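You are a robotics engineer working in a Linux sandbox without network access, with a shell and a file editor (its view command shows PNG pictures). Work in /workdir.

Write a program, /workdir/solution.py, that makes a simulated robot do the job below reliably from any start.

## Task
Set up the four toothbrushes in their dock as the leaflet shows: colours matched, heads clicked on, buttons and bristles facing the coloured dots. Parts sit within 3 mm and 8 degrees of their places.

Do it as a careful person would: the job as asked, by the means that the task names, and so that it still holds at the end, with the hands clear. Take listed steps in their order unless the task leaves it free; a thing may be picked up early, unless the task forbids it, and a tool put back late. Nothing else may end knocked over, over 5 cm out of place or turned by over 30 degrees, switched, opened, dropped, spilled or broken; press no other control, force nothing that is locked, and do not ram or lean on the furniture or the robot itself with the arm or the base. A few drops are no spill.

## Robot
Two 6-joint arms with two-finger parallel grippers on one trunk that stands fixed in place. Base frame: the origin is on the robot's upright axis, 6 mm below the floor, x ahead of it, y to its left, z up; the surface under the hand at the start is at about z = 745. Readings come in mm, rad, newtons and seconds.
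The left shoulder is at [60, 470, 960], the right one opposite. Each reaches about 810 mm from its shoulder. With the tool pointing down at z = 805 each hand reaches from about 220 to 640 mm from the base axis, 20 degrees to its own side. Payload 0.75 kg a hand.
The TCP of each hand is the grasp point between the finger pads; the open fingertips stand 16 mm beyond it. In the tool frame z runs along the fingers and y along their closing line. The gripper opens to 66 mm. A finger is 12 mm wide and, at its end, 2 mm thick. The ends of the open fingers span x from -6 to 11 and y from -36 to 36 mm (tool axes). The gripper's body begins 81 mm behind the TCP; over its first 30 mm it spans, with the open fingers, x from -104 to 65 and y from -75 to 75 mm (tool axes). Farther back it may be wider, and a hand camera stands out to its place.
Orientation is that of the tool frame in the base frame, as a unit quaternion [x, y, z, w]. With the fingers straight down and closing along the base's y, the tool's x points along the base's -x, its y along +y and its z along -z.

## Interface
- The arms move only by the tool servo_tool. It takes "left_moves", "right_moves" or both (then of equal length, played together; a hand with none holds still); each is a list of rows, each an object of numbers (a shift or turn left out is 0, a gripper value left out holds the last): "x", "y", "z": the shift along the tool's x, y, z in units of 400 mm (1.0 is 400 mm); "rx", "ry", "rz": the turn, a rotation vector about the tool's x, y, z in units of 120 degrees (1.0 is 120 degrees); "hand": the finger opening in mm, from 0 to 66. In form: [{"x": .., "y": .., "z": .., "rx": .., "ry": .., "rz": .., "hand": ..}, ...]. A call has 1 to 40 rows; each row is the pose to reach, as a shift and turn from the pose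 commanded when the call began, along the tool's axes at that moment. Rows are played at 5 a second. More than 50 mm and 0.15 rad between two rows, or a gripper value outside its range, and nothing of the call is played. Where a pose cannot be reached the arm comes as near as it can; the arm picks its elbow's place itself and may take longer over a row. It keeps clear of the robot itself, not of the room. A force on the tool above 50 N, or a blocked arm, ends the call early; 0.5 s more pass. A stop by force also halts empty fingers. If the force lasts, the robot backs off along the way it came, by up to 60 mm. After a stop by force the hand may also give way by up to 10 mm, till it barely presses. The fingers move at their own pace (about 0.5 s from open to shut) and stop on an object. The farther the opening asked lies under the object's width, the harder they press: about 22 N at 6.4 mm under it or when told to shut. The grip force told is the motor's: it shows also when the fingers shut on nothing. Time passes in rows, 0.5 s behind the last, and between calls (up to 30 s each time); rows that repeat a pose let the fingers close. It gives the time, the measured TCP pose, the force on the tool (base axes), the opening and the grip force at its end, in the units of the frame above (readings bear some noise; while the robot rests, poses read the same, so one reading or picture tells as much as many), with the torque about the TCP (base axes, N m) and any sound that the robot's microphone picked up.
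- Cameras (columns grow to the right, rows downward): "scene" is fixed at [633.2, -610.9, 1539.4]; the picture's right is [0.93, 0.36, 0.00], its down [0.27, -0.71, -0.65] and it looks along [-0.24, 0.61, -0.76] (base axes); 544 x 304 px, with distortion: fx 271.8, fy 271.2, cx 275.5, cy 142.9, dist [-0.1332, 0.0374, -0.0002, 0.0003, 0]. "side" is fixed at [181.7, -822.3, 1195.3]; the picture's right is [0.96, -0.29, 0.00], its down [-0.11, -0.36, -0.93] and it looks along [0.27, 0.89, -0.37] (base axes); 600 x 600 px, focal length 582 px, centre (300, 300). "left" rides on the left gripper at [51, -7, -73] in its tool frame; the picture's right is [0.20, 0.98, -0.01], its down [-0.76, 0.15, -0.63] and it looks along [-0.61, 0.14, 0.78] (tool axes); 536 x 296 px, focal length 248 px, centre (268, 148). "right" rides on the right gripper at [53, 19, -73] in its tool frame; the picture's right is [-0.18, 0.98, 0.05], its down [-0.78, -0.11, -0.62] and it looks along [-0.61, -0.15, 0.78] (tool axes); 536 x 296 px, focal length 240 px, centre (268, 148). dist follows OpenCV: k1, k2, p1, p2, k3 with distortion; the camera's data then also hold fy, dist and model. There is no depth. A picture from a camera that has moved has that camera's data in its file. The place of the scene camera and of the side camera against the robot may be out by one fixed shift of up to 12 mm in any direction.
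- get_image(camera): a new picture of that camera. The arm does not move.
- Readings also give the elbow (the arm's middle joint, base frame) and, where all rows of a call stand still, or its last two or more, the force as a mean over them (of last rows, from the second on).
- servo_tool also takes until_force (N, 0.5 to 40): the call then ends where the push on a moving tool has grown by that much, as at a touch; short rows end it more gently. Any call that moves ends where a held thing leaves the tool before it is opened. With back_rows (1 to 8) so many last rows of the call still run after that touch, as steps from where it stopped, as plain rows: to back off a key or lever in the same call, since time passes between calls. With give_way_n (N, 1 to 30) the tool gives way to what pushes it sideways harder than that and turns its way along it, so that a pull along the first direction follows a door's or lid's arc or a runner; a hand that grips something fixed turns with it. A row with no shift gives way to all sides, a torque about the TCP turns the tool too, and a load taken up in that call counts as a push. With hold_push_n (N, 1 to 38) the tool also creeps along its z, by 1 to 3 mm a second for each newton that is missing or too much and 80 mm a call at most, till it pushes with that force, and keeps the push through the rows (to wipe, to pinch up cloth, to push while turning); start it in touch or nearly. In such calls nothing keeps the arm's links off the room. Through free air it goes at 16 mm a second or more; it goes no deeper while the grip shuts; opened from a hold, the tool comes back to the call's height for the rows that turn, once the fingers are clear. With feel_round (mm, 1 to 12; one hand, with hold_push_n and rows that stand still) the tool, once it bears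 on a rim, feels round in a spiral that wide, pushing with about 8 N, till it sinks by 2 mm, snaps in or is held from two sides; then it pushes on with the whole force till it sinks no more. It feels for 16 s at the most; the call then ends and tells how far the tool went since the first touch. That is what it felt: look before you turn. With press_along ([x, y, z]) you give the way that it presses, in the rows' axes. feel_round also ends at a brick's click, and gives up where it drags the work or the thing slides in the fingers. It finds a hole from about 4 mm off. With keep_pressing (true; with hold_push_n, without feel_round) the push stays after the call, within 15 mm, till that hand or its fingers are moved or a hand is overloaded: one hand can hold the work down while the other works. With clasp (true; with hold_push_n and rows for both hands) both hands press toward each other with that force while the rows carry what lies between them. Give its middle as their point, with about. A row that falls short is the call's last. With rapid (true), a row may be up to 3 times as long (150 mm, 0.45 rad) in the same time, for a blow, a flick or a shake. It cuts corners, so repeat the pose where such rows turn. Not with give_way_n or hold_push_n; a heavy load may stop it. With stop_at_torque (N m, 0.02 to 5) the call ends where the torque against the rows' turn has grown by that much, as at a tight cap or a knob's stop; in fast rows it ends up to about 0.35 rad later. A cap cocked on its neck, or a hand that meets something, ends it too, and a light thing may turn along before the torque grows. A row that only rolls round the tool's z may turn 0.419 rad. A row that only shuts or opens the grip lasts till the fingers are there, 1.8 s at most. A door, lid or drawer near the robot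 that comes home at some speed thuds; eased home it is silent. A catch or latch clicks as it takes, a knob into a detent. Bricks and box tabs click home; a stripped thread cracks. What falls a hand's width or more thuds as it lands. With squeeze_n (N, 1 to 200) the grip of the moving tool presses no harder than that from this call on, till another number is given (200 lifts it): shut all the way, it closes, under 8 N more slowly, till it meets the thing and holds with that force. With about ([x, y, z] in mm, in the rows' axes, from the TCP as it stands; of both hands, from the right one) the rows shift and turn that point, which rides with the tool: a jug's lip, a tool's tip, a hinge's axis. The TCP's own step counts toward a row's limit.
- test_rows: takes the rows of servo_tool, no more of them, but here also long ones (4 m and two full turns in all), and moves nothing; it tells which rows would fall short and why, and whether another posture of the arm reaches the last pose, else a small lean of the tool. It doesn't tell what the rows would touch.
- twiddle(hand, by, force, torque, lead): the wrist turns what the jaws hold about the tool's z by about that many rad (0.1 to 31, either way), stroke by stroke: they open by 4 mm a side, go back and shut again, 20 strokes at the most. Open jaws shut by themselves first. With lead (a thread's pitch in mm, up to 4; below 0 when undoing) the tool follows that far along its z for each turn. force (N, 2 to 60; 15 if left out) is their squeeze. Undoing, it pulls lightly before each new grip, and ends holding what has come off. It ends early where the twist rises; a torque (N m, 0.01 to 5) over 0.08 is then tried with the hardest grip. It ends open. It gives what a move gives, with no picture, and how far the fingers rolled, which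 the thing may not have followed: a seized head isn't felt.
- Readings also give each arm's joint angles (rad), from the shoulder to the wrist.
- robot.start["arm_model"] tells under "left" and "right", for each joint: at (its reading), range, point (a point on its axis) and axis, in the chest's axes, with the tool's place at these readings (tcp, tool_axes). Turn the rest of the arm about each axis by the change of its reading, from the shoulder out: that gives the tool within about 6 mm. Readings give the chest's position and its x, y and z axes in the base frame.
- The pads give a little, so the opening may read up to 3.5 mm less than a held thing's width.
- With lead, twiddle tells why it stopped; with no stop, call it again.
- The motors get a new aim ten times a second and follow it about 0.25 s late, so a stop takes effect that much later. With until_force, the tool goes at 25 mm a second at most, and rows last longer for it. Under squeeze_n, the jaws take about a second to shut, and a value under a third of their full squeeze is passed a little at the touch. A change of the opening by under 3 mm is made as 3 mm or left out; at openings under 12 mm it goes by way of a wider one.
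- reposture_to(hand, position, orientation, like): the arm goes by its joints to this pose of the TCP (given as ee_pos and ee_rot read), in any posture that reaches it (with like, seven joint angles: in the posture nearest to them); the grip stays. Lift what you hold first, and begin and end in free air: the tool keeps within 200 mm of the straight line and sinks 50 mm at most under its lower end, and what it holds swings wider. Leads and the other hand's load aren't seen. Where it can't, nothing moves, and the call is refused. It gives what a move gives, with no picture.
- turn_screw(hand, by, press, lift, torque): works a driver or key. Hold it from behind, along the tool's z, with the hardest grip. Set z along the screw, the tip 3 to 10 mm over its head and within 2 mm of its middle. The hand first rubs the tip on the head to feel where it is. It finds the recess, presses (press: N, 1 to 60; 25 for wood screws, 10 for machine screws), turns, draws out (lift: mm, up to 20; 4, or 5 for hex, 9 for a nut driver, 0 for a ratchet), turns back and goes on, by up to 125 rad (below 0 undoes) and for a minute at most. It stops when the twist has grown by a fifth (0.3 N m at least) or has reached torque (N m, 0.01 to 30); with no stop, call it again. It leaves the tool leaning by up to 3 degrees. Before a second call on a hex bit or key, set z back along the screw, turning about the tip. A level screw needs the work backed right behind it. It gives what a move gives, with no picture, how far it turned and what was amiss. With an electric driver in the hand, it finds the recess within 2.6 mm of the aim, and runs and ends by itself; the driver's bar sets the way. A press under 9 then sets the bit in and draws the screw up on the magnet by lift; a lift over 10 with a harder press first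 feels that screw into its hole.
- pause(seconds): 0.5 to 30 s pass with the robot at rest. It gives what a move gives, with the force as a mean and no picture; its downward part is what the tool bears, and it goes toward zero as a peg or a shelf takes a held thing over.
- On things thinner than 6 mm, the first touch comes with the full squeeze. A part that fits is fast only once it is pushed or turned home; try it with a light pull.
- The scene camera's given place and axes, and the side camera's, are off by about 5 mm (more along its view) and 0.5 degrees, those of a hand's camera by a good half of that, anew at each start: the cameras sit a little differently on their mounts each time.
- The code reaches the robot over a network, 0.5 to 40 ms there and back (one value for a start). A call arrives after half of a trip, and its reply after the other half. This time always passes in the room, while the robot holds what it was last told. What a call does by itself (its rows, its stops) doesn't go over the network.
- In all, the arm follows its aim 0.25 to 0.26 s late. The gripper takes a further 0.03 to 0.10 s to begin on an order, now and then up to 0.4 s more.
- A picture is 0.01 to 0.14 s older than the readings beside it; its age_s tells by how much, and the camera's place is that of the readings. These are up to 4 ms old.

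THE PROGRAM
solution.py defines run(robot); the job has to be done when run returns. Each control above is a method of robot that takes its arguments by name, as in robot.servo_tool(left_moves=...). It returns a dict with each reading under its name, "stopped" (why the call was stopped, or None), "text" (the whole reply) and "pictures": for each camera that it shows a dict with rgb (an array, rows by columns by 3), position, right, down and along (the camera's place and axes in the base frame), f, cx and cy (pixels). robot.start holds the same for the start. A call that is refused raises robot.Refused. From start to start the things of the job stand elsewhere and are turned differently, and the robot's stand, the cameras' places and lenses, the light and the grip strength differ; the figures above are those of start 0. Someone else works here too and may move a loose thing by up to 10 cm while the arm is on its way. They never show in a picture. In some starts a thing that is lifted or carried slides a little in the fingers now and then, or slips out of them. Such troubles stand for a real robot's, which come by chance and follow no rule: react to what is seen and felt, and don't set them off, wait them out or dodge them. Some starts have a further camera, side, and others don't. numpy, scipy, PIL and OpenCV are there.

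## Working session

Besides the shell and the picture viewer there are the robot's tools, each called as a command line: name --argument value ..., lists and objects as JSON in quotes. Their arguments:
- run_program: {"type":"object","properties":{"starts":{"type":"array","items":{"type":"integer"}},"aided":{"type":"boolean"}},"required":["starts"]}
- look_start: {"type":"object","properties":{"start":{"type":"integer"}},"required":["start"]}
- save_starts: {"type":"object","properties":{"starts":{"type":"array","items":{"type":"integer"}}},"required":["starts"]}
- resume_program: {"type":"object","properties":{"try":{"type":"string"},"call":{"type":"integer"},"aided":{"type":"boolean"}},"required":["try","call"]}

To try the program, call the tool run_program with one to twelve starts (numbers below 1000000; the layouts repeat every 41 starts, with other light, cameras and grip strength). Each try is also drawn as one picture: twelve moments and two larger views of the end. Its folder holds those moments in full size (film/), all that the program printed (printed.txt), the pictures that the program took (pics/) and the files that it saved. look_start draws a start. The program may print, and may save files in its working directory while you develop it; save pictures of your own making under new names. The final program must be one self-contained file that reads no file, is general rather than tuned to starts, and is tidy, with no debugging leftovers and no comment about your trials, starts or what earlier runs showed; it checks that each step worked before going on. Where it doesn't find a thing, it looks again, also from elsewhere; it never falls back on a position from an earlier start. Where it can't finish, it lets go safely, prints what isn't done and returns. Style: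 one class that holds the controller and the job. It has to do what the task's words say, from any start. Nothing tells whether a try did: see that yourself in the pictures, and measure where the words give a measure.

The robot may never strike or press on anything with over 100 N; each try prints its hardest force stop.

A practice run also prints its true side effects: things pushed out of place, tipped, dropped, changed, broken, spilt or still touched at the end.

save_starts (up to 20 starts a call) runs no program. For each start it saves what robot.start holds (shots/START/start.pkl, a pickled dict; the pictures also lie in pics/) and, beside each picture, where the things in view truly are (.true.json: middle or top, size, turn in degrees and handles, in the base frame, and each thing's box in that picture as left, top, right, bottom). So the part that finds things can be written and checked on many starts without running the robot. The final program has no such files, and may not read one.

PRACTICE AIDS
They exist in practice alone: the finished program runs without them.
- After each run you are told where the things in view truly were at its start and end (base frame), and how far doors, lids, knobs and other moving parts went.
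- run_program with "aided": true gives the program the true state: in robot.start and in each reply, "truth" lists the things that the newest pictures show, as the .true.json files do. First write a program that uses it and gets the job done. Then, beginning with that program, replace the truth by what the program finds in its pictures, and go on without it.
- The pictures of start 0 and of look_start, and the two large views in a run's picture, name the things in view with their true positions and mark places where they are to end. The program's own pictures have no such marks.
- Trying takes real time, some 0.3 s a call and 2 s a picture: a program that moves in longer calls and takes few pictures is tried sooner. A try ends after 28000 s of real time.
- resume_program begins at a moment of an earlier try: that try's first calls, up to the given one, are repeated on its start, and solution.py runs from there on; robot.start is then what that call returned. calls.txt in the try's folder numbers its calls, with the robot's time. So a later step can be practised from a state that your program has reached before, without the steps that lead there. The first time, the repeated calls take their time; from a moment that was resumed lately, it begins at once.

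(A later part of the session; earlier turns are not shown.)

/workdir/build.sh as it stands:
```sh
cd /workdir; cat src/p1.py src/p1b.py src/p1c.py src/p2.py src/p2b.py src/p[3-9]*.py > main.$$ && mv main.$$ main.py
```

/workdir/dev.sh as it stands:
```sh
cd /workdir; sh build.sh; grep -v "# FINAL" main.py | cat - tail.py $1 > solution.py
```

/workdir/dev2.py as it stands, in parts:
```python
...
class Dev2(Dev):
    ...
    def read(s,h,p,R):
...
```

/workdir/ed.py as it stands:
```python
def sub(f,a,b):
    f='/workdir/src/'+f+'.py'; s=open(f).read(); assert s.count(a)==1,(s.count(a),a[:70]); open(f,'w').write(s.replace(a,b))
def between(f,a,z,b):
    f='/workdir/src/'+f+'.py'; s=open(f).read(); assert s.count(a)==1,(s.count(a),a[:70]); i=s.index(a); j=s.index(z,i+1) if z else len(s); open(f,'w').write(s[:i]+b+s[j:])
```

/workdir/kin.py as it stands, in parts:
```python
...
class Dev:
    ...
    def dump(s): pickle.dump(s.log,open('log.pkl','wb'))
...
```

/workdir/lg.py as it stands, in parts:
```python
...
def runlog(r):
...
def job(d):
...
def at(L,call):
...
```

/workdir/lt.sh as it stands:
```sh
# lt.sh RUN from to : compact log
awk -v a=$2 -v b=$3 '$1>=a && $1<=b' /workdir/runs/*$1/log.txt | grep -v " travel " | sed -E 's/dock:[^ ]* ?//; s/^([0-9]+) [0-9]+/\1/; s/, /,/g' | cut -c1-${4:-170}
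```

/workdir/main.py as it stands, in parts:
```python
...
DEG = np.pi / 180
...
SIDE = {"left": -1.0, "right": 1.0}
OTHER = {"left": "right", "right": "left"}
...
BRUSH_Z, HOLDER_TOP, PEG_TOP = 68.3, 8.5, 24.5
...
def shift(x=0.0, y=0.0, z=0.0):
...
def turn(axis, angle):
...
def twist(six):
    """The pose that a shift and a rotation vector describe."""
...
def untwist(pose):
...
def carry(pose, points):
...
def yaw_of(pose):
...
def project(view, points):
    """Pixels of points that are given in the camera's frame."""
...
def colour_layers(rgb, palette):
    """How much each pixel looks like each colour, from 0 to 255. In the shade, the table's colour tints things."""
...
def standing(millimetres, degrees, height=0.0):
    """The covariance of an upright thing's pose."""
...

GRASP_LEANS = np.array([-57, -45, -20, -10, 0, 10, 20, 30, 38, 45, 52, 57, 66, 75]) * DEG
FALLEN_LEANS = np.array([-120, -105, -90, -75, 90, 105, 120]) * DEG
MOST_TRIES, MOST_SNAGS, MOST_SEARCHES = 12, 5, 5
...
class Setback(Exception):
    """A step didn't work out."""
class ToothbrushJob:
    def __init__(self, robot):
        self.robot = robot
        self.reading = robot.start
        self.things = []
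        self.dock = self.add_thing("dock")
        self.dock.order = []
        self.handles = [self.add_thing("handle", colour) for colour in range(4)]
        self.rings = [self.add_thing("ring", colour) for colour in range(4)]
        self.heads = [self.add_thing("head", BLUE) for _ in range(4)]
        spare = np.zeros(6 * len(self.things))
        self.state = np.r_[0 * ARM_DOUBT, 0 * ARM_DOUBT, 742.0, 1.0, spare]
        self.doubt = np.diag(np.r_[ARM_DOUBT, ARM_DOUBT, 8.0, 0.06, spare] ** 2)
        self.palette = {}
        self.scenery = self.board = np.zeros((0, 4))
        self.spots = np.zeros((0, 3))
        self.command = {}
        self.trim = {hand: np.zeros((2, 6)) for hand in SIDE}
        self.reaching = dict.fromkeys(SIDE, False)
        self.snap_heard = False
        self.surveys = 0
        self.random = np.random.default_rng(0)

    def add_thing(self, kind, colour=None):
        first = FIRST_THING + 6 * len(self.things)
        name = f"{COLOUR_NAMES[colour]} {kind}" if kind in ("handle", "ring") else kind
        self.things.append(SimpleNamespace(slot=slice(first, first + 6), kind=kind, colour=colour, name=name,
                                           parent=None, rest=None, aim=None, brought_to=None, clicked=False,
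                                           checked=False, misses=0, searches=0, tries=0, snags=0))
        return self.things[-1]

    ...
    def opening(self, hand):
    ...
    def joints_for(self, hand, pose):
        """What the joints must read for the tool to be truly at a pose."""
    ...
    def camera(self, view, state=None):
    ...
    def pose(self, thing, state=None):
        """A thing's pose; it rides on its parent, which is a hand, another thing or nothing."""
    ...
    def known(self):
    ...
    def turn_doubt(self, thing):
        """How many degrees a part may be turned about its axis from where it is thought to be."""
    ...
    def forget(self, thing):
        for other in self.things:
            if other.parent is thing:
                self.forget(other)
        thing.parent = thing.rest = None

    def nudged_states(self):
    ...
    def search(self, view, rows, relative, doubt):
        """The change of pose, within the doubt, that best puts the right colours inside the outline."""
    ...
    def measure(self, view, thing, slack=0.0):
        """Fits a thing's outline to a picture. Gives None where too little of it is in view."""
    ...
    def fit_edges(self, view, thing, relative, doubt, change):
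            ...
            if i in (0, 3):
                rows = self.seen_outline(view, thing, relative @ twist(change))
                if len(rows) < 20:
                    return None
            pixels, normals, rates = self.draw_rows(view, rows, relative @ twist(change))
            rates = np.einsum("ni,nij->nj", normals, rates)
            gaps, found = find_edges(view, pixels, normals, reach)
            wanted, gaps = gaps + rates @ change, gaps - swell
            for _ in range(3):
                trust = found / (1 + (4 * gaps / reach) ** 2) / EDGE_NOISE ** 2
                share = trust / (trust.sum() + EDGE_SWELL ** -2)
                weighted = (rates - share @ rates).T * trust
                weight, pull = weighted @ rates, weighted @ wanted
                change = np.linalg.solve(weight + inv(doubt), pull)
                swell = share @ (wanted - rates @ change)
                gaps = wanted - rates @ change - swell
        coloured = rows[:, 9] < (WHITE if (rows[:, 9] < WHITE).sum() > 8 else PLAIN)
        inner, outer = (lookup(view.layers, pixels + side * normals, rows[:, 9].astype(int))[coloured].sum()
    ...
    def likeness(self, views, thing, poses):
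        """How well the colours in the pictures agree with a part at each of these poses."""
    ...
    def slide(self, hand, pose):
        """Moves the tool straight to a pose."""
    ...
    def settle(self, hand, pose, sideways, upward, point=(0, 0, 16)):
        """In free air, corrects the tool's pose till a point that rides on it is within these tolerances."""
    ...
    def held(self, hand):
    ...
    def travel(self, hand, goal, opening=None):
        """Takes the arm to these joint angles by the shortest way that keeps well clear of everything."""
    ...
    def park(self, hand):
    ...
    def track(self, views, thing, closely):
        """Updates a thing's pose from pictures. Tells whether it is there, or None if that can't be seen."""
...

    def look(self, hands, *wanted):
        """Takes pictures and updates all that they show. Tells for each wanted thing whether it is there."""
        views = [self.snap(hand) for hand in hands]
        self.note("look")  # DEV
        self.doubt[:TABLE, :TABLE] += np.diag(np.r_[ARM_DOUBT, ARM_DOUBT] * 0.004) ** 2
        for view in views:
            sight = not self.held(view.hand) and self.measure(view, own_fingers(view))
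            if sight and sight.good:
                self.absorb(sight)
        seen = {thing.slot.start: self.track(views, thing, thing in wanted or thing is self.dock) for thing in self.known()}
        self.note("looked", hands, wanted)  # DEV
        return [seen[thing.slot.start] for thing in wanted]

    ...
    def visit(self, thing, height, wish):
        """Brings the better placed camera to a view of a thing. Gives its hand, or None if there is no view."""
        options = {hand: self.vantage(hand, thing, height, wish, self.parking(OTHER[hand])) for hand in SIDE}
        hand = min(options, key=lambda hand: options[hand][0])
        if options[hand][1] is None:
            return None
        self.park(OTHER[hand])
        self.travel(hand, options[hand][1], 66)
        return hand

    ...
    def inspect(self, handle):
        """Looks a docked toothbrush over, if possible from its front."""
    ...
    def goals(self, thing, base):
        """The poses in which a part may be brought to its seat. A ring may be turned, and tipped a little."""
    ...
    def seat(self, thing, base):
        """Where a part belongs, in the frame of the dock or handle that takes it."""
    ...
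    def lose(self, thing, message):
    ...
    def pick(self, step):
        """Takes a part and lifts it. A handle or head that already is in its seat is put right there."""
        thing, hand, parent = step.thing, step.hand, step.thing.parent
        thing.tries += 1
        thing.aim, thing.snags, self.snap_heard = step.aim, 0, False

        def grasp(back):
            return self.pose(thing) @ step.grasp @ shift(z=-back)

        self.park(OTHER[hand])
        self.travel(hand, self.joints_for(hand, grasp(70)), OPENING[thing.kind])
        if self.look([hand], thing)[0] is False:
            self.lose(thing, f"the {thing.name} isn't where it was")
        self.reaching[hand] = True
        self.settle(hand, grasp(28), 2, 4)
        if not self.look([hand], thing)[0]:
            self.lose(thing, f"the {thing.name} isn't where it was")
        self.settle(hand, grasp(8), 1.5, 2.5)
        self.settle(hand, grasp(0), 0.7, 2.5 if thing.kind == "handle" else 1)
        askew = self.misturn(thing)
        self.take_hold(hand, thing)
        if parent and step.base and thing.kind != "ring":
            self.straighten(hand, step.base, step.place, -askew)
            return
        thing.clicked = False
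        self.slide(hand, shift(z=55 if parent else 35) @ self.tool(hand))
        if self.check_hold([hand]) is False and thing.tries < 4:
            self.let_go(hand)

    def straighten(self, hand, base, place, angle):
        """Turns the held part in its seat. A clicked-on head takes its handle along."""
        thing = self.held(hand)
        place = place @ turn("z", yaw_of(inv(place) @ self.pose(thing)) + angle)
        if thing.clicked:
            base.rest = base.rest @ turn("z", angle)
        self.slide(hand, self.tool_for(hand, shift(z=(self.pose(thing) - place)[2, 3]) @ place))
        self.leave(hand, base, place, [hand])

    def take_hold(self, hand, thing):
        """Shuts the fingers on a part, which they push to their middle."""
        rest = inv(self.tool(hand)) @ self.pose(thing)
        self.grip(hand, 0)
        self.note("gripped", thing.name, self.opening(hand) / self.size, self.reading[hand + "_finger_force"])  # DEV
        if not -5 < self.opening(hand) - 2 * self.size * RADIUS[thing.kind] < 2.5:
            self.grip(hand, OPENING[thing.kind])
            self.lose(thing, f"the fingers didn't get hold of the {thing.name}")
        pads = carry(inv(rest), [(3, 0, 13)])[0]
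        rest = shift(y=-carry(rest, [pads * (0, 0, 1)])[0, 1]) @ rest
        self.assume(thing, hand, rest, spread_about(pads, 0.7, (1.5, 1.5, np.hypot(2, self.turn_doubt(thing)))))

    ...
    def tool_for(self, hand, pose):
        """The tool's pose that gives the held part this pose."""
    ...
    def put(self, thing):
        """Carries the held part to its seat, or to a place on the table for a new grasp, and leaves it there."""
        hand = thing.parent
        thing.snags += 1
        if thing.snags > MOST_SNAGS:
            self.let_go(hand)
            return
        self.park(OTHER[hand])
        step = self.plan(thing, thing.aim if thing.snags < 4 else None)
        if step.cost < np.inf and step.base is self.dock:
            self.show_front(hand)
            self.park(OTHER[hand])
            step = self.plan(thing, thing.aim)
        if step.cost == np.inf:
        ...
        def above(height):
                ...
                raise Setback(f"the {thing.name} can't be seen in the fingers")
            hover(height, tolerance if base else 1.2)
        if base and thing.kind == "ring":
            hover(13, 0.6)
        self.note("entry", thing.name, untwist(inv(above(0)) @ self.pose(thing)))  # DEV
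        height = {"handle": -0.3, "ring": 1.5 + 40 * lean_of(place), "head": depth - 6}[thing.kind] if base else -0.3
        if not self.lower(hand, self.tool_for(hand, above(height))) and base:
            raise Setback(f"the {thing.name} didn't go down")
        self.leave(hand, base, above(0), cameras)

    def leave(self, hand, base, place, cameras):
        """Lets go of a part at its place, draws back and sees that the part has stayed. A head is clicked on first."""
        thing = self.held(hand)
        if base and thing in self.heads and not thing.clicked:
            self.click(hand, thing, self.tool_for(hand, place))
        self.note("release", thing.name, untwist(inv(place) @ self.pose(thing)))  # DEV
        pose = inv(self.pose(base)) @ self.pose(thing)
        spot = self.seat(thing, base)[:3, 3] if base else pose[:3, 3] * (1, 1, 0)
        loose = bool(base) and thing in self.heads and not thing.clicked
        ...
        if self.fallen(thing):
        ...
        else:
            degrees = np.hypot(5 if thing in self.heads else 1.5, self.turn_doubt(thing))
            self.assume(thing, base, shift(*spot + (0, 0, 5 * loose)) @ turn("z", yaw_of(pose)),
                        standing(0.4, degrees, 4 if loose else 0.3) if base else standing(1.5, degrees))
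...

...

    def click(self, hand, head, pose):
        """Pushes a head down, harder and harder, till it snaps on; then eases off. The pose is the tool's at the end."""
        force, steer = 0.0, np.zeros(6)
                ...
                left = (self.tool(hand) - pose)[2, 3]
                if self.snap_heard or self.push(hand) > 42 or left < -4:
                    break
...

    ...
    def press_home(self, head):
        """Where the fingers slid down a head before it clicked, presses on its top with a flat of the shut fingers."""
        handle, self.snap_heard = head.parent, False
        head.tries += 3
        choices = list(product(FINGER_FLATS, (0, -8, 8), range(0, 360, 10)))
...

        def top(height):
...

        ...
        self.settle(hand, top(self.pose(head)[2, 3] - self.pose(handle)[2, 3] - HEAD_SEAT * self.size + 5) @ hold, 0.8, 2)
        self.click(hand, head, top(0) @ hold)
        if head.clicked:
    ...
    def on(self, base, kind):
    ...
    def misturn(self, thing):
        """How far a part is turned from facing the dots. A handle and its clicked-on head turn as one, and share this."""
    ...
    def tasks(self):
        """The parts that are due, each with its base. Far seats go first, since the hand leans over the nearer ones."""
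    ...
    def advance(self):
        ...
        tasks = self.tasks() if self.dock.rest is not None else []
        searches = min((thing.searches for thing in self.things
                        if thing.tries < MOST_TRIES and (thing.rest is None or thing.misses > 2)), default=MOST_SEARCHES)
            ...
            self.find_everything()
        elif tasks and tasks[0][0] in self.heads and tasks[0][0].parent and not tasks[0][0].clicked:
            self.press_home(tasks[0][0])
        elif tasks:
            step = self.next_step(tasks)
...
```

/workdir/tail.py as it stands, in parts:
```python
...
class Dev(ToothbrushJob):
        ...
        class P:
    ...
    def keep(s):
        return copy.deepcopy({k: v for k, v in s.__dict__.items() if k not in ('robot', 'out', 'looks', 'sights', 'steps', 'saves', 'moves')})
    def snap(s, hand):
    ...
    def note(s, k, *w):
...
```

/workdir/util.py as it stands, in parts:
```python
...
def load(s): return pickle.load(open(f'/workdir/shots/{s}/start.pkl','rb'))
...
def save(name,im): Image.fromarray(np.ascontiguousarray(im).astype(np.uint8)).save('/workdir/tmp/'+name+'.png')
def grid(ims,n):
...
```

```bash
cd /workdir
cat > h3.py <<'E'
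from lg import *
import re
out=[]
for r in sorted(glob.glob('/workdir/runs/024_*')+glob.glob('/workdir/runs/023_start176')+glob.glob('/workdir/runs/023_start557'))[int(sys.argv[1])::2]:
    L=runlog(r.split('/')[-1]); calls=[l[0] for l in L[1]]
    for l in open(r+'/log.txt'):
        w=l.split()
        m=w[2]=='looked' and re.search(r'head:\[[^\]]*\]y(-?\d+)',l.split('|')[-1])
        if not m: continue
        c=int(w[0]); cs=list(range(c-len(w[3])+1,c+1)); d=[x for x in L[1] if x[0]==c][0][2]
        if not any(t.kind=='head' and t.parent in('left','right') for t in d['things']): continue
        JV=[at(L,k) for k in cs]; J=JV[0][0]; V=[v for _,v in JV]
        for v in V: del v.light, v.layers
        out.append((r.split('/')[-1],c,int(m[1]),J.__dict__,V))
pickle.dump(out,open(f'tmp/held{sys.argv[1]}.pkl','wb')); print(len(out))
E
python3 h3.py 0 & python3 h3.py 1; wait
cat > h4.py <<'E'
from lg import *
D=pickle.load(open(f'tmp/held{sys.argv[1]}.pkl','rb')); R=[]
A=np.arange(-42,43,6)
for r,c,e,d,V in D:
    J=job(d); t=J.held('left') or J.held('right')
    for v in V: v.light=(v.rgb/np.float32(255))**2.2; v.layers=colour_layers(v.rgb,J.palette[v.hand])
    for o in J.known():
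        if o is not t: J.track(V,o,o is J.dock)
    rest=t.rest@twist(J.state[t.slot]); J.state[t.slot]=0; S=np.zeros((len(A),2,4))
    for i,a in enumerate(A):
        t.rest=rest@turn('z',a*DEG)
        for k,v in enumerate(V):
            s=J.measure(v,t,standing(0,2))
            if s:
                b=s.rows[:,2]>60; m=s.found&(abs(s.gaps)<.6)
                S[i,k]=m[b].sum(),b.sum(),s.fit,s.contrast
    R.append((r,c,e,S))
    for v in V: del v.light, v.layers
pickle.dump(R,open(f'tmp/spin{sys.argv[1]}.pkl','wb'))
E
time (OMP_NUM_THREADS=1 python3 h4.py 0 & OMP_NUM_THREADS=1 python3 h4.py 1; wait)
```

```text
102
114
real	2m14.723s
user	4m12.052s
sys	0m2.472s
```

```bash
cd /workdir && cat > h5.py <<'E'
import pickle,numpy as np
np.set_printoptions(linewidth=200)
R=sum((pickle.load(open(f'tmp/spin{i}.pkl','rb')) for i in (0,1)),[]); A=np.arange(-42,43,6); f0=[]
for r,c,e,S in R:
    f=S[:,:,0].sum(1)/(S[:,:,1].sum(1)+1e-6); b=f.argmax(); f0.append((f[7],S[7,0,1],f[7]-max(f[:5].max(),f[10:].max())))
    if abs(A[b])>6 or abs(e)>6 or f[7]<.6: print(r[4:],c,'err',e,'best',A[b],'rows',S[7,:,1].astype(int),(f*100).round().astype(int))
print(np.percentile(f0,[0,2,5,10,25,50,90],axis=0).T.round(2))
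E
python3 h5.py
```

```text
start176 412 err 0 best 12 rows [79  0] [44 42 41 47 57 71 70 72 80 80 56 44 47 58 62]
start176 494 err -13 best 12 rows [35  0] [48 52 53 49 57 71 60 71 69 78 72 50 52 35 48]
start176 497 err -14 best -30 rows [30  0] [49 57 64 45 50 47 59 47 47 52 58 52 58 59 56]
start176 558 err -1 best -12 rows [86  0] [40 42 49 43 51 80 69 80 79 73 73 44 45 44 39]
start176 581 err 0 best -12 rows [45  0] [69 61 69 69 63 86 80 69 66 55 55 52 56 61 59]
start176 591 err -1 best 42 rows [44  4] [62 60 69 70 49 65 67 65 65 55 43 44 55 70 71]
start176 626 err -1 best 12 rows [83  0] [39 40 42 40 40 51 53 67 45 69 47 49 47 48 49]
start176 636 err -1 best 12 rows [83 41] [54 43 44 48 52 57 68 65 65 69 52 57 53 53 55]
start108 419 err 1 best -12 rows [86  0] [54 62 53 61 73 81 81 81 81 81 51 47 54 58 65]
start108 427 err 1 best 12 rows [82  0] [59 61 46 49 56 72 70 73 72 73 46 45 33 41 44]
start108 448 err 0 best -12 rows [86  0] [33 45 42 38 54 67 62 64 64 56 48 44 32 35 27]
start108 458 err 1 best -12 rows [86  0] [41 45 38 42 42 71 69 70 69 68 33 40 34 42 29]
start108 528 err -17 best 18 rows [45  0] [38 40 55 56 50 50 46 60 39 62 70 59 56 61 61]
start108 531 err -17 best 24 rows [41  0] [39 54 57 45 48 39 57 59 32 39 66 77 62 61 60]
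start108 587 err -1 best 18 rows [73  0] [47 58 47 55 47 78 77 78 76 71 81 74 51 52 54]
start108 620 err -3 best 42 rows [55  0] [42 42 36 39 31 30 36 38 41 42 37 44 43 44 45]
start108 623 err -3 best 42 rows [56  0] [44 41 37 42 37 37 41 48 46 37 39 40 36 37 60]
start108 658 err 0 best -18 rows [88  0] [49 48 54 43 74 74 73 72 69 66 53 45 51 50 49]
start150 518 err 0 best 6 rows [83  0] [35 38 41 42 53 60 53 55 72 47 65 45 39 35 45]
start150 526 err 0 best 12 rows [83  0] [46 38 41 43 51 60 70 69 68 72 43 45 43 46 36]
start150 565 err 0 best -12 rows [86  0] [59 57 46 44 45 73 73 73 70 70 71 41 40 39 41]
start192 367 err 0 best -12 rows [87  0] [47 47 64 63 79 80 80 79 80 63 61 40 44 41 48]
start192 372 err 0 best -18 rows [87 17] [49 49 41 54 88 84 85 84 83 75 77 48 46 49 52]
start192 376 err 0 best -12 rows [87 18] [50 51 48 51 55 88 84 83 82 79 81 50 47 49 55]
start192 417 err 0 best -12 rows [87 10] [51 47 42 44 44 82 80 79 79 79 39 46 39 45 46]
start192 510 err 1 best -12 rows [87  0] [47 42 48 48 44 83 83 80 82 78 60 40 48 41 34]
start192 513 err 0 best 12 rows [87  0] [40 49 51 37 38 83 82 83 86 86 49 45 38 41 41]
start237 462 err 1 best 12 rows [39  0] [55 48 68 72 51 55 63 72 74 75 60 51 71 65 53]
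start322 403 err 0 best -12 rows [82  0] [37 41 42 42 36 83 82 82 82 80 74 44 38 28 36]
start322 407 err 0 best -12 rows [82  0] [48 37 46 44 78 79 78 74 77 67 45 36 41 39 46]
start322 547 err 0 best -12 rows [28 56] [40 50 56 67 79 92 91 92 88 84 72 49 53 63 77]
start322 592 err 1 best 18 rows [31  0] [60 53 61 50 60 84 87 84 87 87 90 57 43 43 28]
start515 447 err 19 best -24 rows [50 55] [74 78 78 87 86 78 67 57 52 59 54 54 54 52 55]
start515 450 err 18 best -30 rows [49 56] [73 81 82 82 79 76 64 56 57 51 56 52 47 56 60]
start515 505 err 0 best -12 rows [86  0] [34 33 27 37 39 69 65 64 66 67 33 34 26 37 33]
start515 507 err 1 best 24 rows [85  0] [32 29 25 23 24 31 32 25 31 29 26 33 27 30 22]
start515 536 err 3 best -30 rows [34 13] [54 64 71 65 66 64 67 68 64 62 60 70 64 61 48]
start515 541 err 2 best 18 rows [34 11] [61 54 68 63 63 62 67 62 58 60 68 52 57 56 53]
start515 621 err 0 best -12 rows [87  0] [34 35 38 46 36 66 60 59 59 66 40 40 36 37 32]
start557 440 err 5 best -30 rows [40  0] [ 44  56 100  61  67  70  63  65  57  49  54  53  60  56  37]
start557 498 err 1 best -12 rows [88 10] [58 55 53 55 51 77 76 76 76 74 52 60 51 54 51]
start132 438 err -1 best -42 rows [3 0] [50  0  0 33  0  0  0 33 50  0 50  0  0 33 50]
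start132 489 err 0 best 6 rows [7 0] [ 0 67  0 67 67 60 83 57 86 67 62 57 33 50 33]
start132 495 err 0 best -18 rows [47  0] [47 47 68 92 93 91 91 89 85 83 83 44 52 49 44]
start132 587 err -1 best 12 rows [58  0] [58 38 48 60 62 77 81 83 84 85 74 48 49 48 54]
start176 400 err 0 best 12 rows [79  0] [41 37 37 49 74 64 72 73 72 80 56 59 53 50 62]
start176 446 err 0 best 18 rows [59  0] [56 55 52 53 62 62 66 71 72 64 74 69 54 43 47]
start176 519 err -1 best -12 rows [86  0] [51 51 41 43 45 77 76 74 73 73 44 55 59 43 45]
start176 548 err 0 best -30 rows [44  0] [74 68 83 58 63 58 79 66 57 52 51 41 47 69 77]
start219 388 err 0 best 12 rows [83 67] [46 50 57 51 51 55 63 59 62 64 59 60 62 49 43]
start219 472 err 1 best -6 rows [86  0] [39 31 31 41 35 46 52 43 27 30 32 23 33 33 29]
start219 552 err -25 best 30 rows [84  0] [50 49 54 55 42 54 52 46 52 84 83 84 85 82 80]
start279 413 err 0 best -24 rows [ 9 68] [44 64 73 81 68 73 75 69 72 78 65 59 68 60 51]
start279 496 err 2 best -6 rows [11  0] [48 48 59 53 50 94 94 18 69 57 53 47 43 67 62]
start279 578 err 0 best -12 rows [57  0] [56 45 45 53 60 81 81 81 81 59 57 54 49 53 57]
start431 512 err -1 best 12 rows [19  0] [35 39 32 47 63 79 79 89 90 95 91 34 45 47 40]
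start66 501 err 1 best 12 rows [31  0] [76 76 60 50 77 79 76 87 76 87 68 62 61 55 55]
start66 553 err -17 best 18 rows [33 78] [39 51 48 51 48 49 50 65 70 77 81 80 78 78 71]
start66 558 err -15 best 24 rows [30 80] [50 57 57 52 57 62 57 69 77 87 88 89 85 59 51]
start66 608 err 1 best -12 rows [41  0] [81 83 83 81 67 84 79 78 80 78 62 51 49 74 56]
[[ 1.80e-01  4.40e-01  5.70e-01  6.40e-01  7.10e-01  7.80e-01  8.70e-01]
 [ 3.00e+00  1.03e+01  1.65e+01  2.80e+01  3.60e+01  5.75e+01  8.70e+01]
 [-4.80e-01 -2.40e-01 -1.30e-01 -6.00e-02  1.00e-02  1.00e-01  2.40e-01]]
```

```bash
cd /workdir && cat > h6.py <<'E'
from lg import *
D=sum((pickle.load(open(f'tmp/held{i}.pkl','rb')) for i in (0,1)),[]); ims=[]
for w in sys.argv[1:]:
    s,k=w.split('/'); r,c,e,d,V=[x for x in D if x[0].endswith('t'+s) and x[1]==int(k)][0]; J=job(d); t=J.held('left') or J.held('right'); v=V[0]
    p=project(v,carry(inv(J.camera(v))@J.pose(t),J.size*np.array([(0,-3,BRUSH_Z)])))[0].astype(int)+60
    im=np.pad(v.rgb,((60,60),(60,60),(0,0)))[p[1]-45:p[1]+45,p[0]-55:p[0]+55]
    im=up((255*(im/255.)**.7).astype(np.uint8),2)[::-1,::-1].copy(); cv2.putText(im,w,(2,12),0,.45,(255,255,0)); ims.append(im)
save('a',grid(ims,5))
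E
python3 h6.py 108/620 515/507 219/472 176/591 176/548 66/608 132/438 176/488 176/494 108/528 557/440 279/413 515/536 219/388 66/501
```

```text
(no output)
```

View /workdir/tmp/a.png

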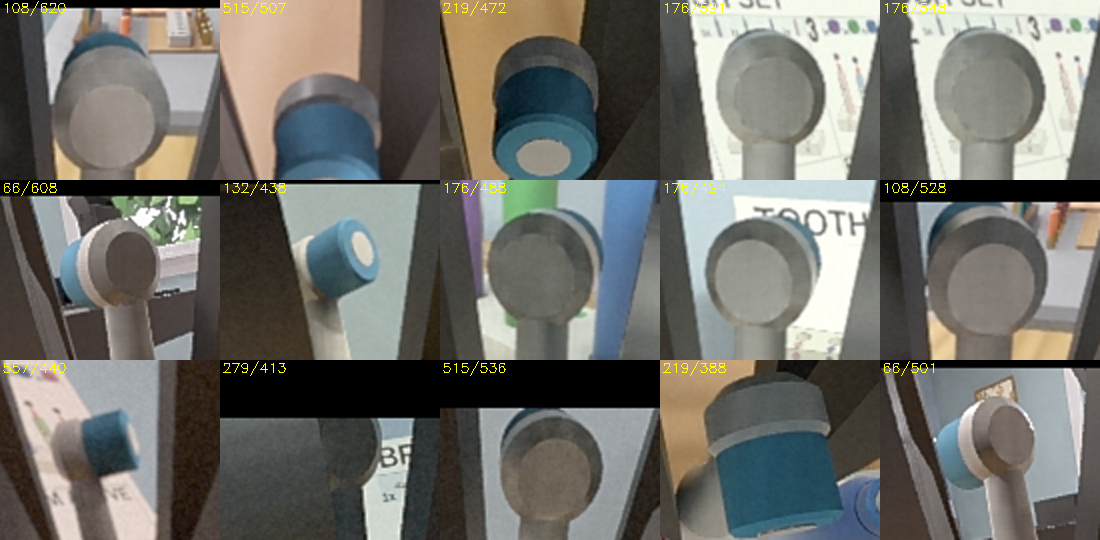

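```bash
cd /workdir && cat x1.py; cat > h7.py <<'E'
import re,glob,sys,numpy as np
for r in sorted(sum((glob.glob(f'runs/{a}_*') for a in sys.argv[1:]),[])):
    out=[]; seq=[]
    for l in open(r+'/log.txt'):
        w=l.replace(', ',',').split()
        if w[2]=='click': seq.append((float(w[3]),eval(w[4])[2],eval(w[6])[2]))
        elif seq and w[2] in('release','looked'):
            a=np.array(seq); stall=a[:-1][np.diff(a[:,0])>0]
            out.append(f"F@9={a[a[:,1]<9][0,0] if (a[:,1]<9).any() else -1:.0f} last z={a[-2,1] if len(a)>1 else 0:.1f} F={a[-1,0]:.0f}/{a[:,2].max():.0f}"); seq=[]
    print(r[5:],' | '.join(out))
E
python3 h7.py 024; grep -h -B3 -A3 " top " runs/020_start31/log.txt | sed -E 's/dock:[^ ]* ?//' | cut -c1-150 | head -16
```

```text
_click = Dev.click; _press_home = Dev.press_home; ALL = list(FINGER_FLATS); turns = [0]
def weak(s, hand, head, pose):
    if s.held(hand): s.lower(hand, shift(z=7) @ pose); head.clicked = s.snap_heard
    else: _click(s, hand, head, pose)
def varied(s, head):
    turns[0] += 1
    FINGER_FLATS[:] = [ALL[1:2], ALL[2:], ALL[:1]][turns[0] % 3] if head.tries < 4 else ALL
    _press_home(s, head)
Dev.click, Dev.press_home = weak, varied
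024_start108 F@9=7 last z=4.5 F=21/19 | F@9=4 last z=4.2 F=21/22 | F@9=4 last z=2.4 F=14/18 | F@9=7 last z=2.2 F=14/19
024_start132 F@9=10 last z=3.7 F=24/24 | F@9=10 last z=3.7 F=28/25 | F@9=7 last z=4.2 F=21/23 | F@9=7 last z=2.6 F=28/26
024_start150 F@9=4 last z=3.0 F=10/12 | F@9=0 last z=1.6 F=7/12 | F@9=7 last z=4.5 F=18/18 | F@9=4 last z=1.9 F=10/15
024_start176 F@9=4 last z=3.9 F=10/12 | F@9=4 last z=4.5 F=10/13 | F@9=4 last z=2.7 F=14/17 | F@9=4 last z=2.8 F=10/12
024_start192 F@9=4 last z=4.1 F=18/19 | F@9=4 last z=4.4 F=21/20 | F@9=7 last z=3.5 F=21/21 | F@9=7 last z=3.1 F=21/19
024_start219 F@9=10 last z=4.0 F=28/27 | F@9=7 last z=4.0 F=21/20 | F@9=4 last z=4.5 F=14/16 | F@9=7 last z=3.7 F=18/20
024_start237 F@9=4 last z=4.2 F=10/14 | F@9=4 last z=2.6 F=7/12 | F@9=4 last z=4.5 F=10/12 | F@9=4 last z=5.2 F=10/13
024_start279 F@9=0 last z=3.6 F=21/20 | F@9=4 last z=4.0 F=14/17 | F@9=7 last z=3.5 F=21/25 | F@9=7 last z=4.2 F=24/24
024_start322 F@9=4 last z=5.1 F=7/10 | F@9=4 last z=1.0 F=10/18 | F@9=7 last z=4.3 F=18/18 | F@9=7 last z=5.0 F=14/16
024_start431 F@9=4 last z=3.9 F=10/12 | F@9=4 last z=4.2 F=10/12 | F@9=4 last z=4.9 F=10/12 | F@9=10 last z=7.2 F=10/11
024_start515 F@9=4 last z=4.2 F=10/14 | F@9=4 last z=5.2 F=10/16 | F@9=4 last z=3.2 F=10/15 | F@9=4 last z=3.5 F=10/14
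024_start66 F@9=10 last z=3.0 F=28/29 | F@9=7 last z=3.0 F=24/23 | F@9=4 last z=3.4 F=28/27 | F@9=7 last z=3.3 F=28/30
506 1120 lower [0.5,0.1,1.7] [-7.4, 6.9, 3.3]
506 1120 release head [0.6,0.3,8.7,0.2,-0.1,0.0]
510 1124 looked lr head 0.97/0.91/132; head 0.97/0.81/156 | head:[4.3,-8.3,0.3]y-2t0/0
510 1124 top left ((67, 90, (2.4, -6.6, 6)), 8, 340) 0.69
510 1124 travel right 1 1 [41.5,99.0] 0
511 1132 travel left 2 5 [29.0,22.7] 0
514 1141 looked l head 0.85/0.65/104 | head:[4.8,-8.3,0.4]y-2t0/0
--
568 1240 lower [-0.7,0.1,-1.3] [-2.4, 1.3, 5.1]
568 1240 release head [-0.6,0.3,5.7,0.4,-0.1,-0.4]
572 1244 looked lr head 0.79/0.24/154; head 0.91/0.97/159 | head:[5.3,-7.4,0.2]y1t0/1
572 1244 SETBACK the top of the head can't be reached
572 1244 top left ((78, 0, (10.2, 0, 6)), 0, 0) 0.00
572 1244 travel right 1 1 [52.6,99.0] 0
573 1252 travel left 2 3 [38.2,39.6] 0
576 1257 looked l  | head:[5.2,-7.5,0.2]y1t0/1
```

```bash
cd /workdir && cat > h8.py <<'E'
from lg import *
import re,copy
R=[]
for r in sorted(glob.glob('/workdir/runs/024_*'))[int(sys.argv[1])::2]:
    L=runlog(r.split('/')[-1]); rel=False
    for l in open(r+'/log.txt'):
        w=l.split()
        if w[2]=='release': rel=w[3]=='head'
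        m=w[2]=='looked' and rel and re.search(r'head:\[[^\]]*\]y(-?\d+)',l.split('|')[-1])
        if w[2]=='looked': rel=False
        if not m or len(w[3])<2 and 0: continue
        c=int(w[0]); cs=list(range(c-len(w[3])+1,c+1)); JV=[at(L,k) for k in cs]; J0=JV[0][0]; V=[v for _,v in JV]
        k=max((i for i,t in enumerate(J0.things) if t.kind=='head' and t.rest is not None),key=lambda i:J0.turn_doubt(J0.things[i]))
        for o in J0.known():
            if o is not J0.things[k]: J0.track(V,o,o is J0.dock)
        def go(a,sd):
            J=job(J0.__dict__); t=J.things[k]; t.rest=t.rest@turn('z',a*DEG)
            if sd: J.doubt[t.slot.stop-1,t.slot.stop-1]=(sd*DEG)**2
            ok=J.track(V,t,True); return yaw_of(J.pose(t))/DEG if ok else np.nan
        true=go(0,0)-int(m[1])
        R.append((r[-8:],c,len(V),np.array([[(go(a,sd)-true+180)%360-180 for a in (-25,-15,0,15,25)] for sd in (5,9,14)])))
pickle.dump(R,open(f'tmp/conv{sys.argv[1]}.pkl','wb'))
E
(OMP_NUM_THREADS=1 python3 h8.py 0 & OMP_NUM_THREADS=1 python3 h8.py 1; wait); python3 - <<'E'
import pickle,numpy as np
R=sum((pickle.load(open(f'/workdir/tmp/conv{i}.pkl','rb')) for i in (0,1)),[])
for n in (1,2):
    E=np.array([x[3] for x in R if x[2]==n]); print(n,len(E)); print((~(abs(E)<4)).sum(0))
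for x in R:
    if not (abs(x[3][1:])<4).all(): print(*x[:3],x[3][1].round(),x[3][2].round())
E
grep -h SETBACK runs/024_*/log.txt | cut -d' ' -f3- | cut -c1-90 | sort | uniq -c
```

```text
1 18
[[4 1 0 0 2]
 [1 1 0 0 1]
 [1 1 0 0 1]]
2 48
[[19  6  0  5 10]
 [ 6  2  2  2  7]
 [ 5  2  2  3  5]]
start108 552 2 [-25.  -1.  -1.  -0.   0.] [-20.  -1.  -0.  -0.  -0.]
start108 643 2 [-4. -0.  0.  0.  1.] [-0. -0.  0.  0.  8.]
start108 824 1 [-2. -0.  0.  1.  1.] [-0. -0.  0.  1. 10.]
start237 436 2 [-6. -5. -5. -2. -4.] [ -5. -10.  -2.  -2.  -4.]
start237 480 2 [ 1.  2.  2. 12. 22.] [ 1.  2.  2.  2. 12.]
start322 525 2 [-29.  -1.  -0.   0.   7.] [-30.  -0.   0.   0.   0.]
start515 470 2 [-0. -0.  0. 34. 46.] [-0. -0.  0.  1. 33.]
start515 486 1 [ 0.  1.  1.  2. 17.] [1. 1. 1. 1. 1.]
start132 470 2 [-2. -2. -2. -2. 21.] [-2. -2. -2. -2. -2.]
start176 499 2 [-1. -0.  0.  0.  1.] [-0. -0.  0. 12.  0.]
start176 569 2 [-33.  -0.  -0.   0.   0.] [-0. -0. -0.  0.  0.]
start219 560 1 [-43. -46.   0.   1.   1.] [nan nan  0.  1.  1.]
start279 530 2 [1. 2. 4. 4. 5.] [ 2.  3.  6.  9. 15.]
start279 611 2 [-21.  -1.  -1.  -0.   8.] [-1. -1. -1. -1. -1.]
start431 498 2 [-7. -7. -3. -1.  1.] [-7. -7. -7. -7. -2.]
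start431 594 2 [-2.  1.  1.  1.  2.] [-5.  1.  1.  1.  1.]
      1 SETBACK the blue handle didn't go down
      3 SETBACK the hands can't get the blue handle to its seat
      1 SETBACK the purple ring isn't where it was
```

```bash
cd /workdir && python3 - <<'E'
s=open('h8.py').read()
i=s.index("        R.append"); j=s.index("pickle.dump")
s=s[:i]+'''        t=J0.things[k]; A=np.arange(-45,46,3); P=J0.pose(t); P=P@turn('z',true*DEG-yaw_of(P))
        lk=J0.likeness(V,t,P@turn('z',A*DEG))
        def multi(off):
            best=[]
            for a in (-24,-12,0,12,24):
                J=job(J0.__dict__); t=J.things[k]; t.rest=t.rest@turn('z',(a+off+true)*DEG-yaw_of(J.pose(t)))
                J.doubt[t.slot.stop-1,t.slot.stop-1]=(5*DEG)**2
                J.track(V,t,False); S=[s for s in (J.measure(v,t) for v in V) if s]
                best.append((sum(s.fit for s in S),sum(s.contrast for s in S),(yaw_of(J.pose(t))/DEG-true+180)%360-180))
            return best
        R.append((r[-8:],c,len(V),A[lk.argmax()],np.array([multi(o) for o in (-20,0,17)])))
'''+s[j:]
open('h9.py','w').write(s)
E
(OMP_NUM_THREADS=1 python3 h9.py 0 & OMP_NUM_THREADS=1 python3 h9.py 1; wait); python3 - <<'E'
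import pickle,numpy as np
R=sum((pickle.load(open(f'/workdir/tmp/conv{i}.pkl','rb')) for i in (0,1)),[])
print(sorted(int(x[3]) for x in R))
M=np.array([x[4] for x in R])
for w in (0,.3,1,3):
    e=np.take_along_axis(M[...,2],(M[...,0]+w*M[...,1]).argmax(-1)[...,None],-1)[...,0]; print(w,(abs(e)>3).sum(),e.size,np.sort(abs(e).ravel())[-8:].round())
E
```

```text
[-33, -30, -24, -24, -21, -18, -18, -15, -12, -12, -12, -9, -9, -9, -9, -6, -6, -3, -3, -3, -3, -3, -3, -3, -3, -3, -3, 0, 0, 0, 0, 0, 0, 0, 0, 0, 0, 0, 0, 0, 3, 3, 3, 3, 3, 3, 3, 3, 3, 3, 6, 6, 6, 6, 6, 6, 6, 9, 12, 12, 12, 15, 15, 18, 18, 21]
0 17 198 [4. 4. 4. 5. 5. 5. 5. 7.]
0.3 22 198 [ 5.  5.  5.  5.  5.  7.  9. 13.]
1 23 198 [ 5.  5.  5.  6.  7.  9. 10. 13.]
3 25 198 [ 6.  7.  7.  9. 10. 13. 20. 20.]
```

```bash
cd /workdir && cat > tmp/e2.py <<'E'
import sys; sys.path.insert(0,'/workdir')
from ed import *
sub('p2','''        self.snap_heard = False
''','''        self.snap_heard = False
        self.album = []  # the latest pictures, taken since the fingers last moved
''')
sub('p2','''                                           checked=False, misses=0''','''                                           pushed=False, checked=False, misses=0''')
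sub('p3','''        for _ in range(3):
            before = self.opening(hand)''','''        self.album = []
        for _ in range(3):
            before = self.opening(hand)''')
sub('p4','''    def look(self, hands''','''    def find_spin(self, head):
        """Tries several turns of a head about its axis against the latest pictures, and keeps the best fit."""
        spin = head.slot.stop - 1
        self.doubt[spin] = self.doubt[:, spin] = 0
        self.doubt[spin, spin] = (5 * DEG) ** 2
        rest, state, doubt, fits = head.rest, self.state, self.doubt, []
        for angle in np.arange(-36, 37, 12) * DEG:
            head.rest, self.state, self.doubt = rest @ turn("z", angle), state, doubt
            self.track(self.album, head, False)
            fit = sum(sight.fit for sight in (self.measure(view, head) for view in self.album) if sight)
            fits.append((fit - 0.1 * abs(angle), (head.rest, self.state, self.doubt)))
        head.rest, self.state, self.doubt = max(fits, key=lambda found: found[0])[1]
        self.note("spin", len(self.album), np.round([100 * f[0] for f in fits]))  # DEV

    def look(self, hands''')
sub('p4','''        seen = {thing.slot.start: self.track(views, thing, thing in wanted or thing is self.dock) for thing in self.known()}
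''','''        self.album, seen = (self.album + views)[-4:], {}
        for thing in self.known():
            if thing in wanted and thing in self.heads and thing.parent not in (*SIDE,) and self.turn_doubt(thing) > 8:
                self.find_spin(thing)
            seen[thing.slot.start] = self.track(views, thing, thing in wanted or thing is self.dock)
''')
sub('p5','''        self.settle(hand, grasp(28), 2, 4)
        if not self.look([hand], thing)[0]:
            self.lose(thing, f"the {thing.name} isn't where it was")
''','''        self.settle(hand, grasp(28), 2, 4)
        if parent and thing in self.heads:
            self.doubt[thing.slot, thing.slot] += standing(0, SPIN["head"])
        if not self.look([hand], thing)[0]:
            self.lose(thing, f"the {thing.name} isn't where it was")
        if norm(untwist(inv(planned) @ grasp(0))[3:]) > 12 * DEG:
            raise Setback(f"the {thing.name} is turned, and needs another grasp")
''')
sub('p5','''        self.park(OTHER[hand])
        self.travel(hand, self.joints_for(hand, grasp(70))''','''        planned = grasp(0)
        self.park(OTHER[hand])
        self.travel(hand, self.joints_for(hand, grasp(70))''')
sub('p5','''"""Takes a part and lifts it. A handle or head that already is in its seat is put right there."""''',
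'''"""Takes a part and lifts it. A handle or head that already stands in its seat is put right there."""''')
between('p5','    def straighten(','    def take_hold(','''    def straighten(self, hand, base, place, angle):
        """Turns the held part in its seat. A loose head is then clicked on; one that is on takes its handle along."""
        thing = self.held(hand)
        place = place @ turn("z", yaw_of(inv(place) @ self.pose(thing)) + angle)
        if thing.clicked:
            base.rest = base.rest @ turn("z", angle)
        self.slide(hand, self.tool_for(hand, shift(z=(self.pose(thing) - place)[2, 3]) @ place))
        if thing in self.heads and not thing.clicked:
            thing.pushed = True
            self.push_on(hand, thing, self.tool_for(hand, place))
        self.leave(hand, base, [hand])

''')
sub('p5','''self.straighten(hand, step.base, step.place, -askew)''','''self.straighten(hand, step.base, self.goals(thing, step.base)[0], -askew)''')
sub('p5','''        self.leave(hand, base, above(0), cameras)
''','''        if base and thing in self.heads:
            self.push_on(hand, thing, self.tool_for(hand, above(0)), short=11)
        self.leave(hand, base, cameras)
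''')
sub('p5','''and leaves it there."""
        hand = thing.parent''','''and leaves it there.

        A head may spin in the fingers unseen, so at first it is only set on its shaft, where it can be looked at.
        """
        hand = thing.parent''')
between('p5','    def leave(','        pose = inv(self.pose(base)) @ self.pose(thing)','''    def leave(self, hand, base, cameras):
        """Lets go of a part, draws back and sees that the part has stayed."""
        thing = self.held(hand)
        self.note("release", thing.name, untwist(inv(self.goals(thing, base)[0]) @ self.pose(thing)) if base else "")  # DEV
''')
sub('p5','''np.hypot(5 if thing in self.heads else 1.5, self.turn_doubt(thing))''','''np.hypot(3 if thing.clicked else SPIN[thing.kind], self.turn_doubt(thing))''')
sub('p5','''shift(*spot + (0, 0, 5 * loose))''','''shift(*spot + (0, 0, 7 * loose))''')
sub('p5','''    def click(self, hand, head, pose):
        """Pushes a head down, harder and harder, till it snaps on; then eases off. The pose is the tool's at the end."""''',
'''    def push_on(self, hand, head, pose, short=-4):
        """Pushes a head down, harder and harder, till it snaps on or the tool is so far short of a pose; then eases off."""''')
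sub('p5','or left < -4:','or left < short:')
sub('p5','self.click(hand, head, top(0) @ hold)','self.push_on(hand, head, top(0) @ hold)')
sub('p5','''        handle, self.snap_heard = head.parent, False
        head.tries += 3''','''        handle, head.pushed, self.snap_heard = head.parent, False, False
        head.tries += 1''')
sub('p5','''        elif tasks and tasks[0][0] in self.heads and tasks[0][0].parent and not tasks[0][0].clicked:
            self.press_home(tasks[0][0])
''','''        elif unsure:
            self.inspect(unsure[0])
        elif stuck:
            self.press_home(stuck[0])
''')
sub('p5','''        searches = min((thing''','''        unsure = [handle for handle in unchecked if self.turn_doubt(handle) > 2 and not self.on(handle, "ring")]
        stuck = [head for head, _ in tasks if head.pushed and not head.clicked and abs(self.misturn(head)) < 4 * DEG]
        searches = min((thing''')
sub('p5','''        thing.clicked = False
''','''        thing.clicked = thing.pushed = False
''')
sub('p2','''        thing.parent = thing.rest = None
''','''        thing.parent, thing.rest, thing.pushed = None, None, False
''')
sub('p1c','''
GRASP_LEANS''','''SPIN = {"handle": 4.0, "ring": 0.0, "head": 12.0}  # degrees that a carried part may turn in the fingers

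GRASP_LEANS''')
E
python3 tmp/e2.py && sed -i "s/'saves', 'moves')/'saves', 'moves', 'album')/" tail.py && sh dev.sh && python3 -c "import solution" && cat > sc.py <<'E'
"""score a run from the last truth that the log saw"""
import re,glob,sys,pickle,numpy as np
for r in sorted(sum((glob.glob(f'/workdir/runs/{a}_*') for a in sys.argv[1:]),[])):
    L=open(r+'/log.txt').read(); sb=re.findall(r'(?m)^(\d+) \d+ SETBACK (.{0,70})',L)
    print(r.split('/')[-1],'plans',L.count(' plan '),'tops',L.count(' top '),'snaps',L.count('snap'),'thuds',L.count('thud'),'; '.join(a+' '+b for a,b in sb[:6]),len(sb))
E
python3 sc.py 024 | grep -v " 0$"; sh lt.sh 024_start108 1 1 >/dev/null
```

```text
024_start108 plans 20 tops 0 snaps 4 thuds 0 721 the hands can't get the blue handle to its seat; 763 the hands can't get the blue handle to its seat; 807 the hands can't get the blue handle to its seat 3
024_start515 plans 16 tops 0 snaps 4 thuds 0 76 the blue handle didn't go down 1
024_start66 plans 14 tops 0 snaps 4 thuds 0 330 the purple ring isn't where it was 1
```

```bash
cd /workdir && sed -i 's/thing.parent not in (\*SIDE,) and/thing.parent not in tuple(SIDE) and/' src/p4.py && sh dev.sh && python3 -c "import solution" && grep -c find_spin solution.py; sh lt.sh 024_start515 62 100 150; sh lt.sh 024_start66 322 331 150
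```

```text
2
62 put blue handle 1.01 [('R',30,0.0)]
67 looked rl blue handle 0.90/0.05/132; blue handle 0.87/0.58/95 | blue handle:[0.2,1.1,1.4]y0t0/0
70 looked rl blue handle 0.81/0.16/131; blue handle 0.90/0.55/96 | blue handle:[0.3,2.1,1.7]y1t1/0
73 entry blue handle [0.1,0.6,24.8,0.6,-0.4,-0.1]
74 lower [-1.6,-0.2,20.6] [0.8,3.4,6.0]
75 lower [0.5,-0.6,20.3] [-0.6,-1.5,6.1]
76 lower [1.5,-0.5,19.9] [2.2,1.9,8.4]
76 SETBACK the blue handle didn't go down
81 put blue handle 1.01 [('R',30,0.0)]
85 looked rl blue handle 0.80/0.08/129; blue handle 0.80/0.61/95 | blue handle:[0.8,1.4,0.9]y2t1/2
89 looked rl blue handle 0.73/0.10/131; blue handle 0.87/0.61/99 | blue handle:[0.7,1.6,1.1]y2t1/1
97 entry blue handle [-0.4,-0.5,24.6,0.2,-0.0,-0.2]
98 lower [0.3,-0.1,17.7] [-3.2,-6.6,0.5]
99 lower [0.0,-0.3,12.0] [1.2,2.5,1.2]
100 lower [-0.1,-0.6,6.0] [0.8,1.3,1.5]
325 looked rl green ring 0.91/0.88/35; green ring 0.95/0.60/21 | green ring:[-1.6,-4.2,-0.8]t0/0
325 plan purple ring 1.17 [('R',30,0.1)]
328 looked r purple ring 0.93/0.76/72 | purple ring:[-4.7,-5.0,-0.3]t0/0
330 looked r purple ring!! 0.06/0.00/71 | purple ring:[-56.7,-16.0,-0.3]t0/0
330 SETBACK the purple ring isn't where it was
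```

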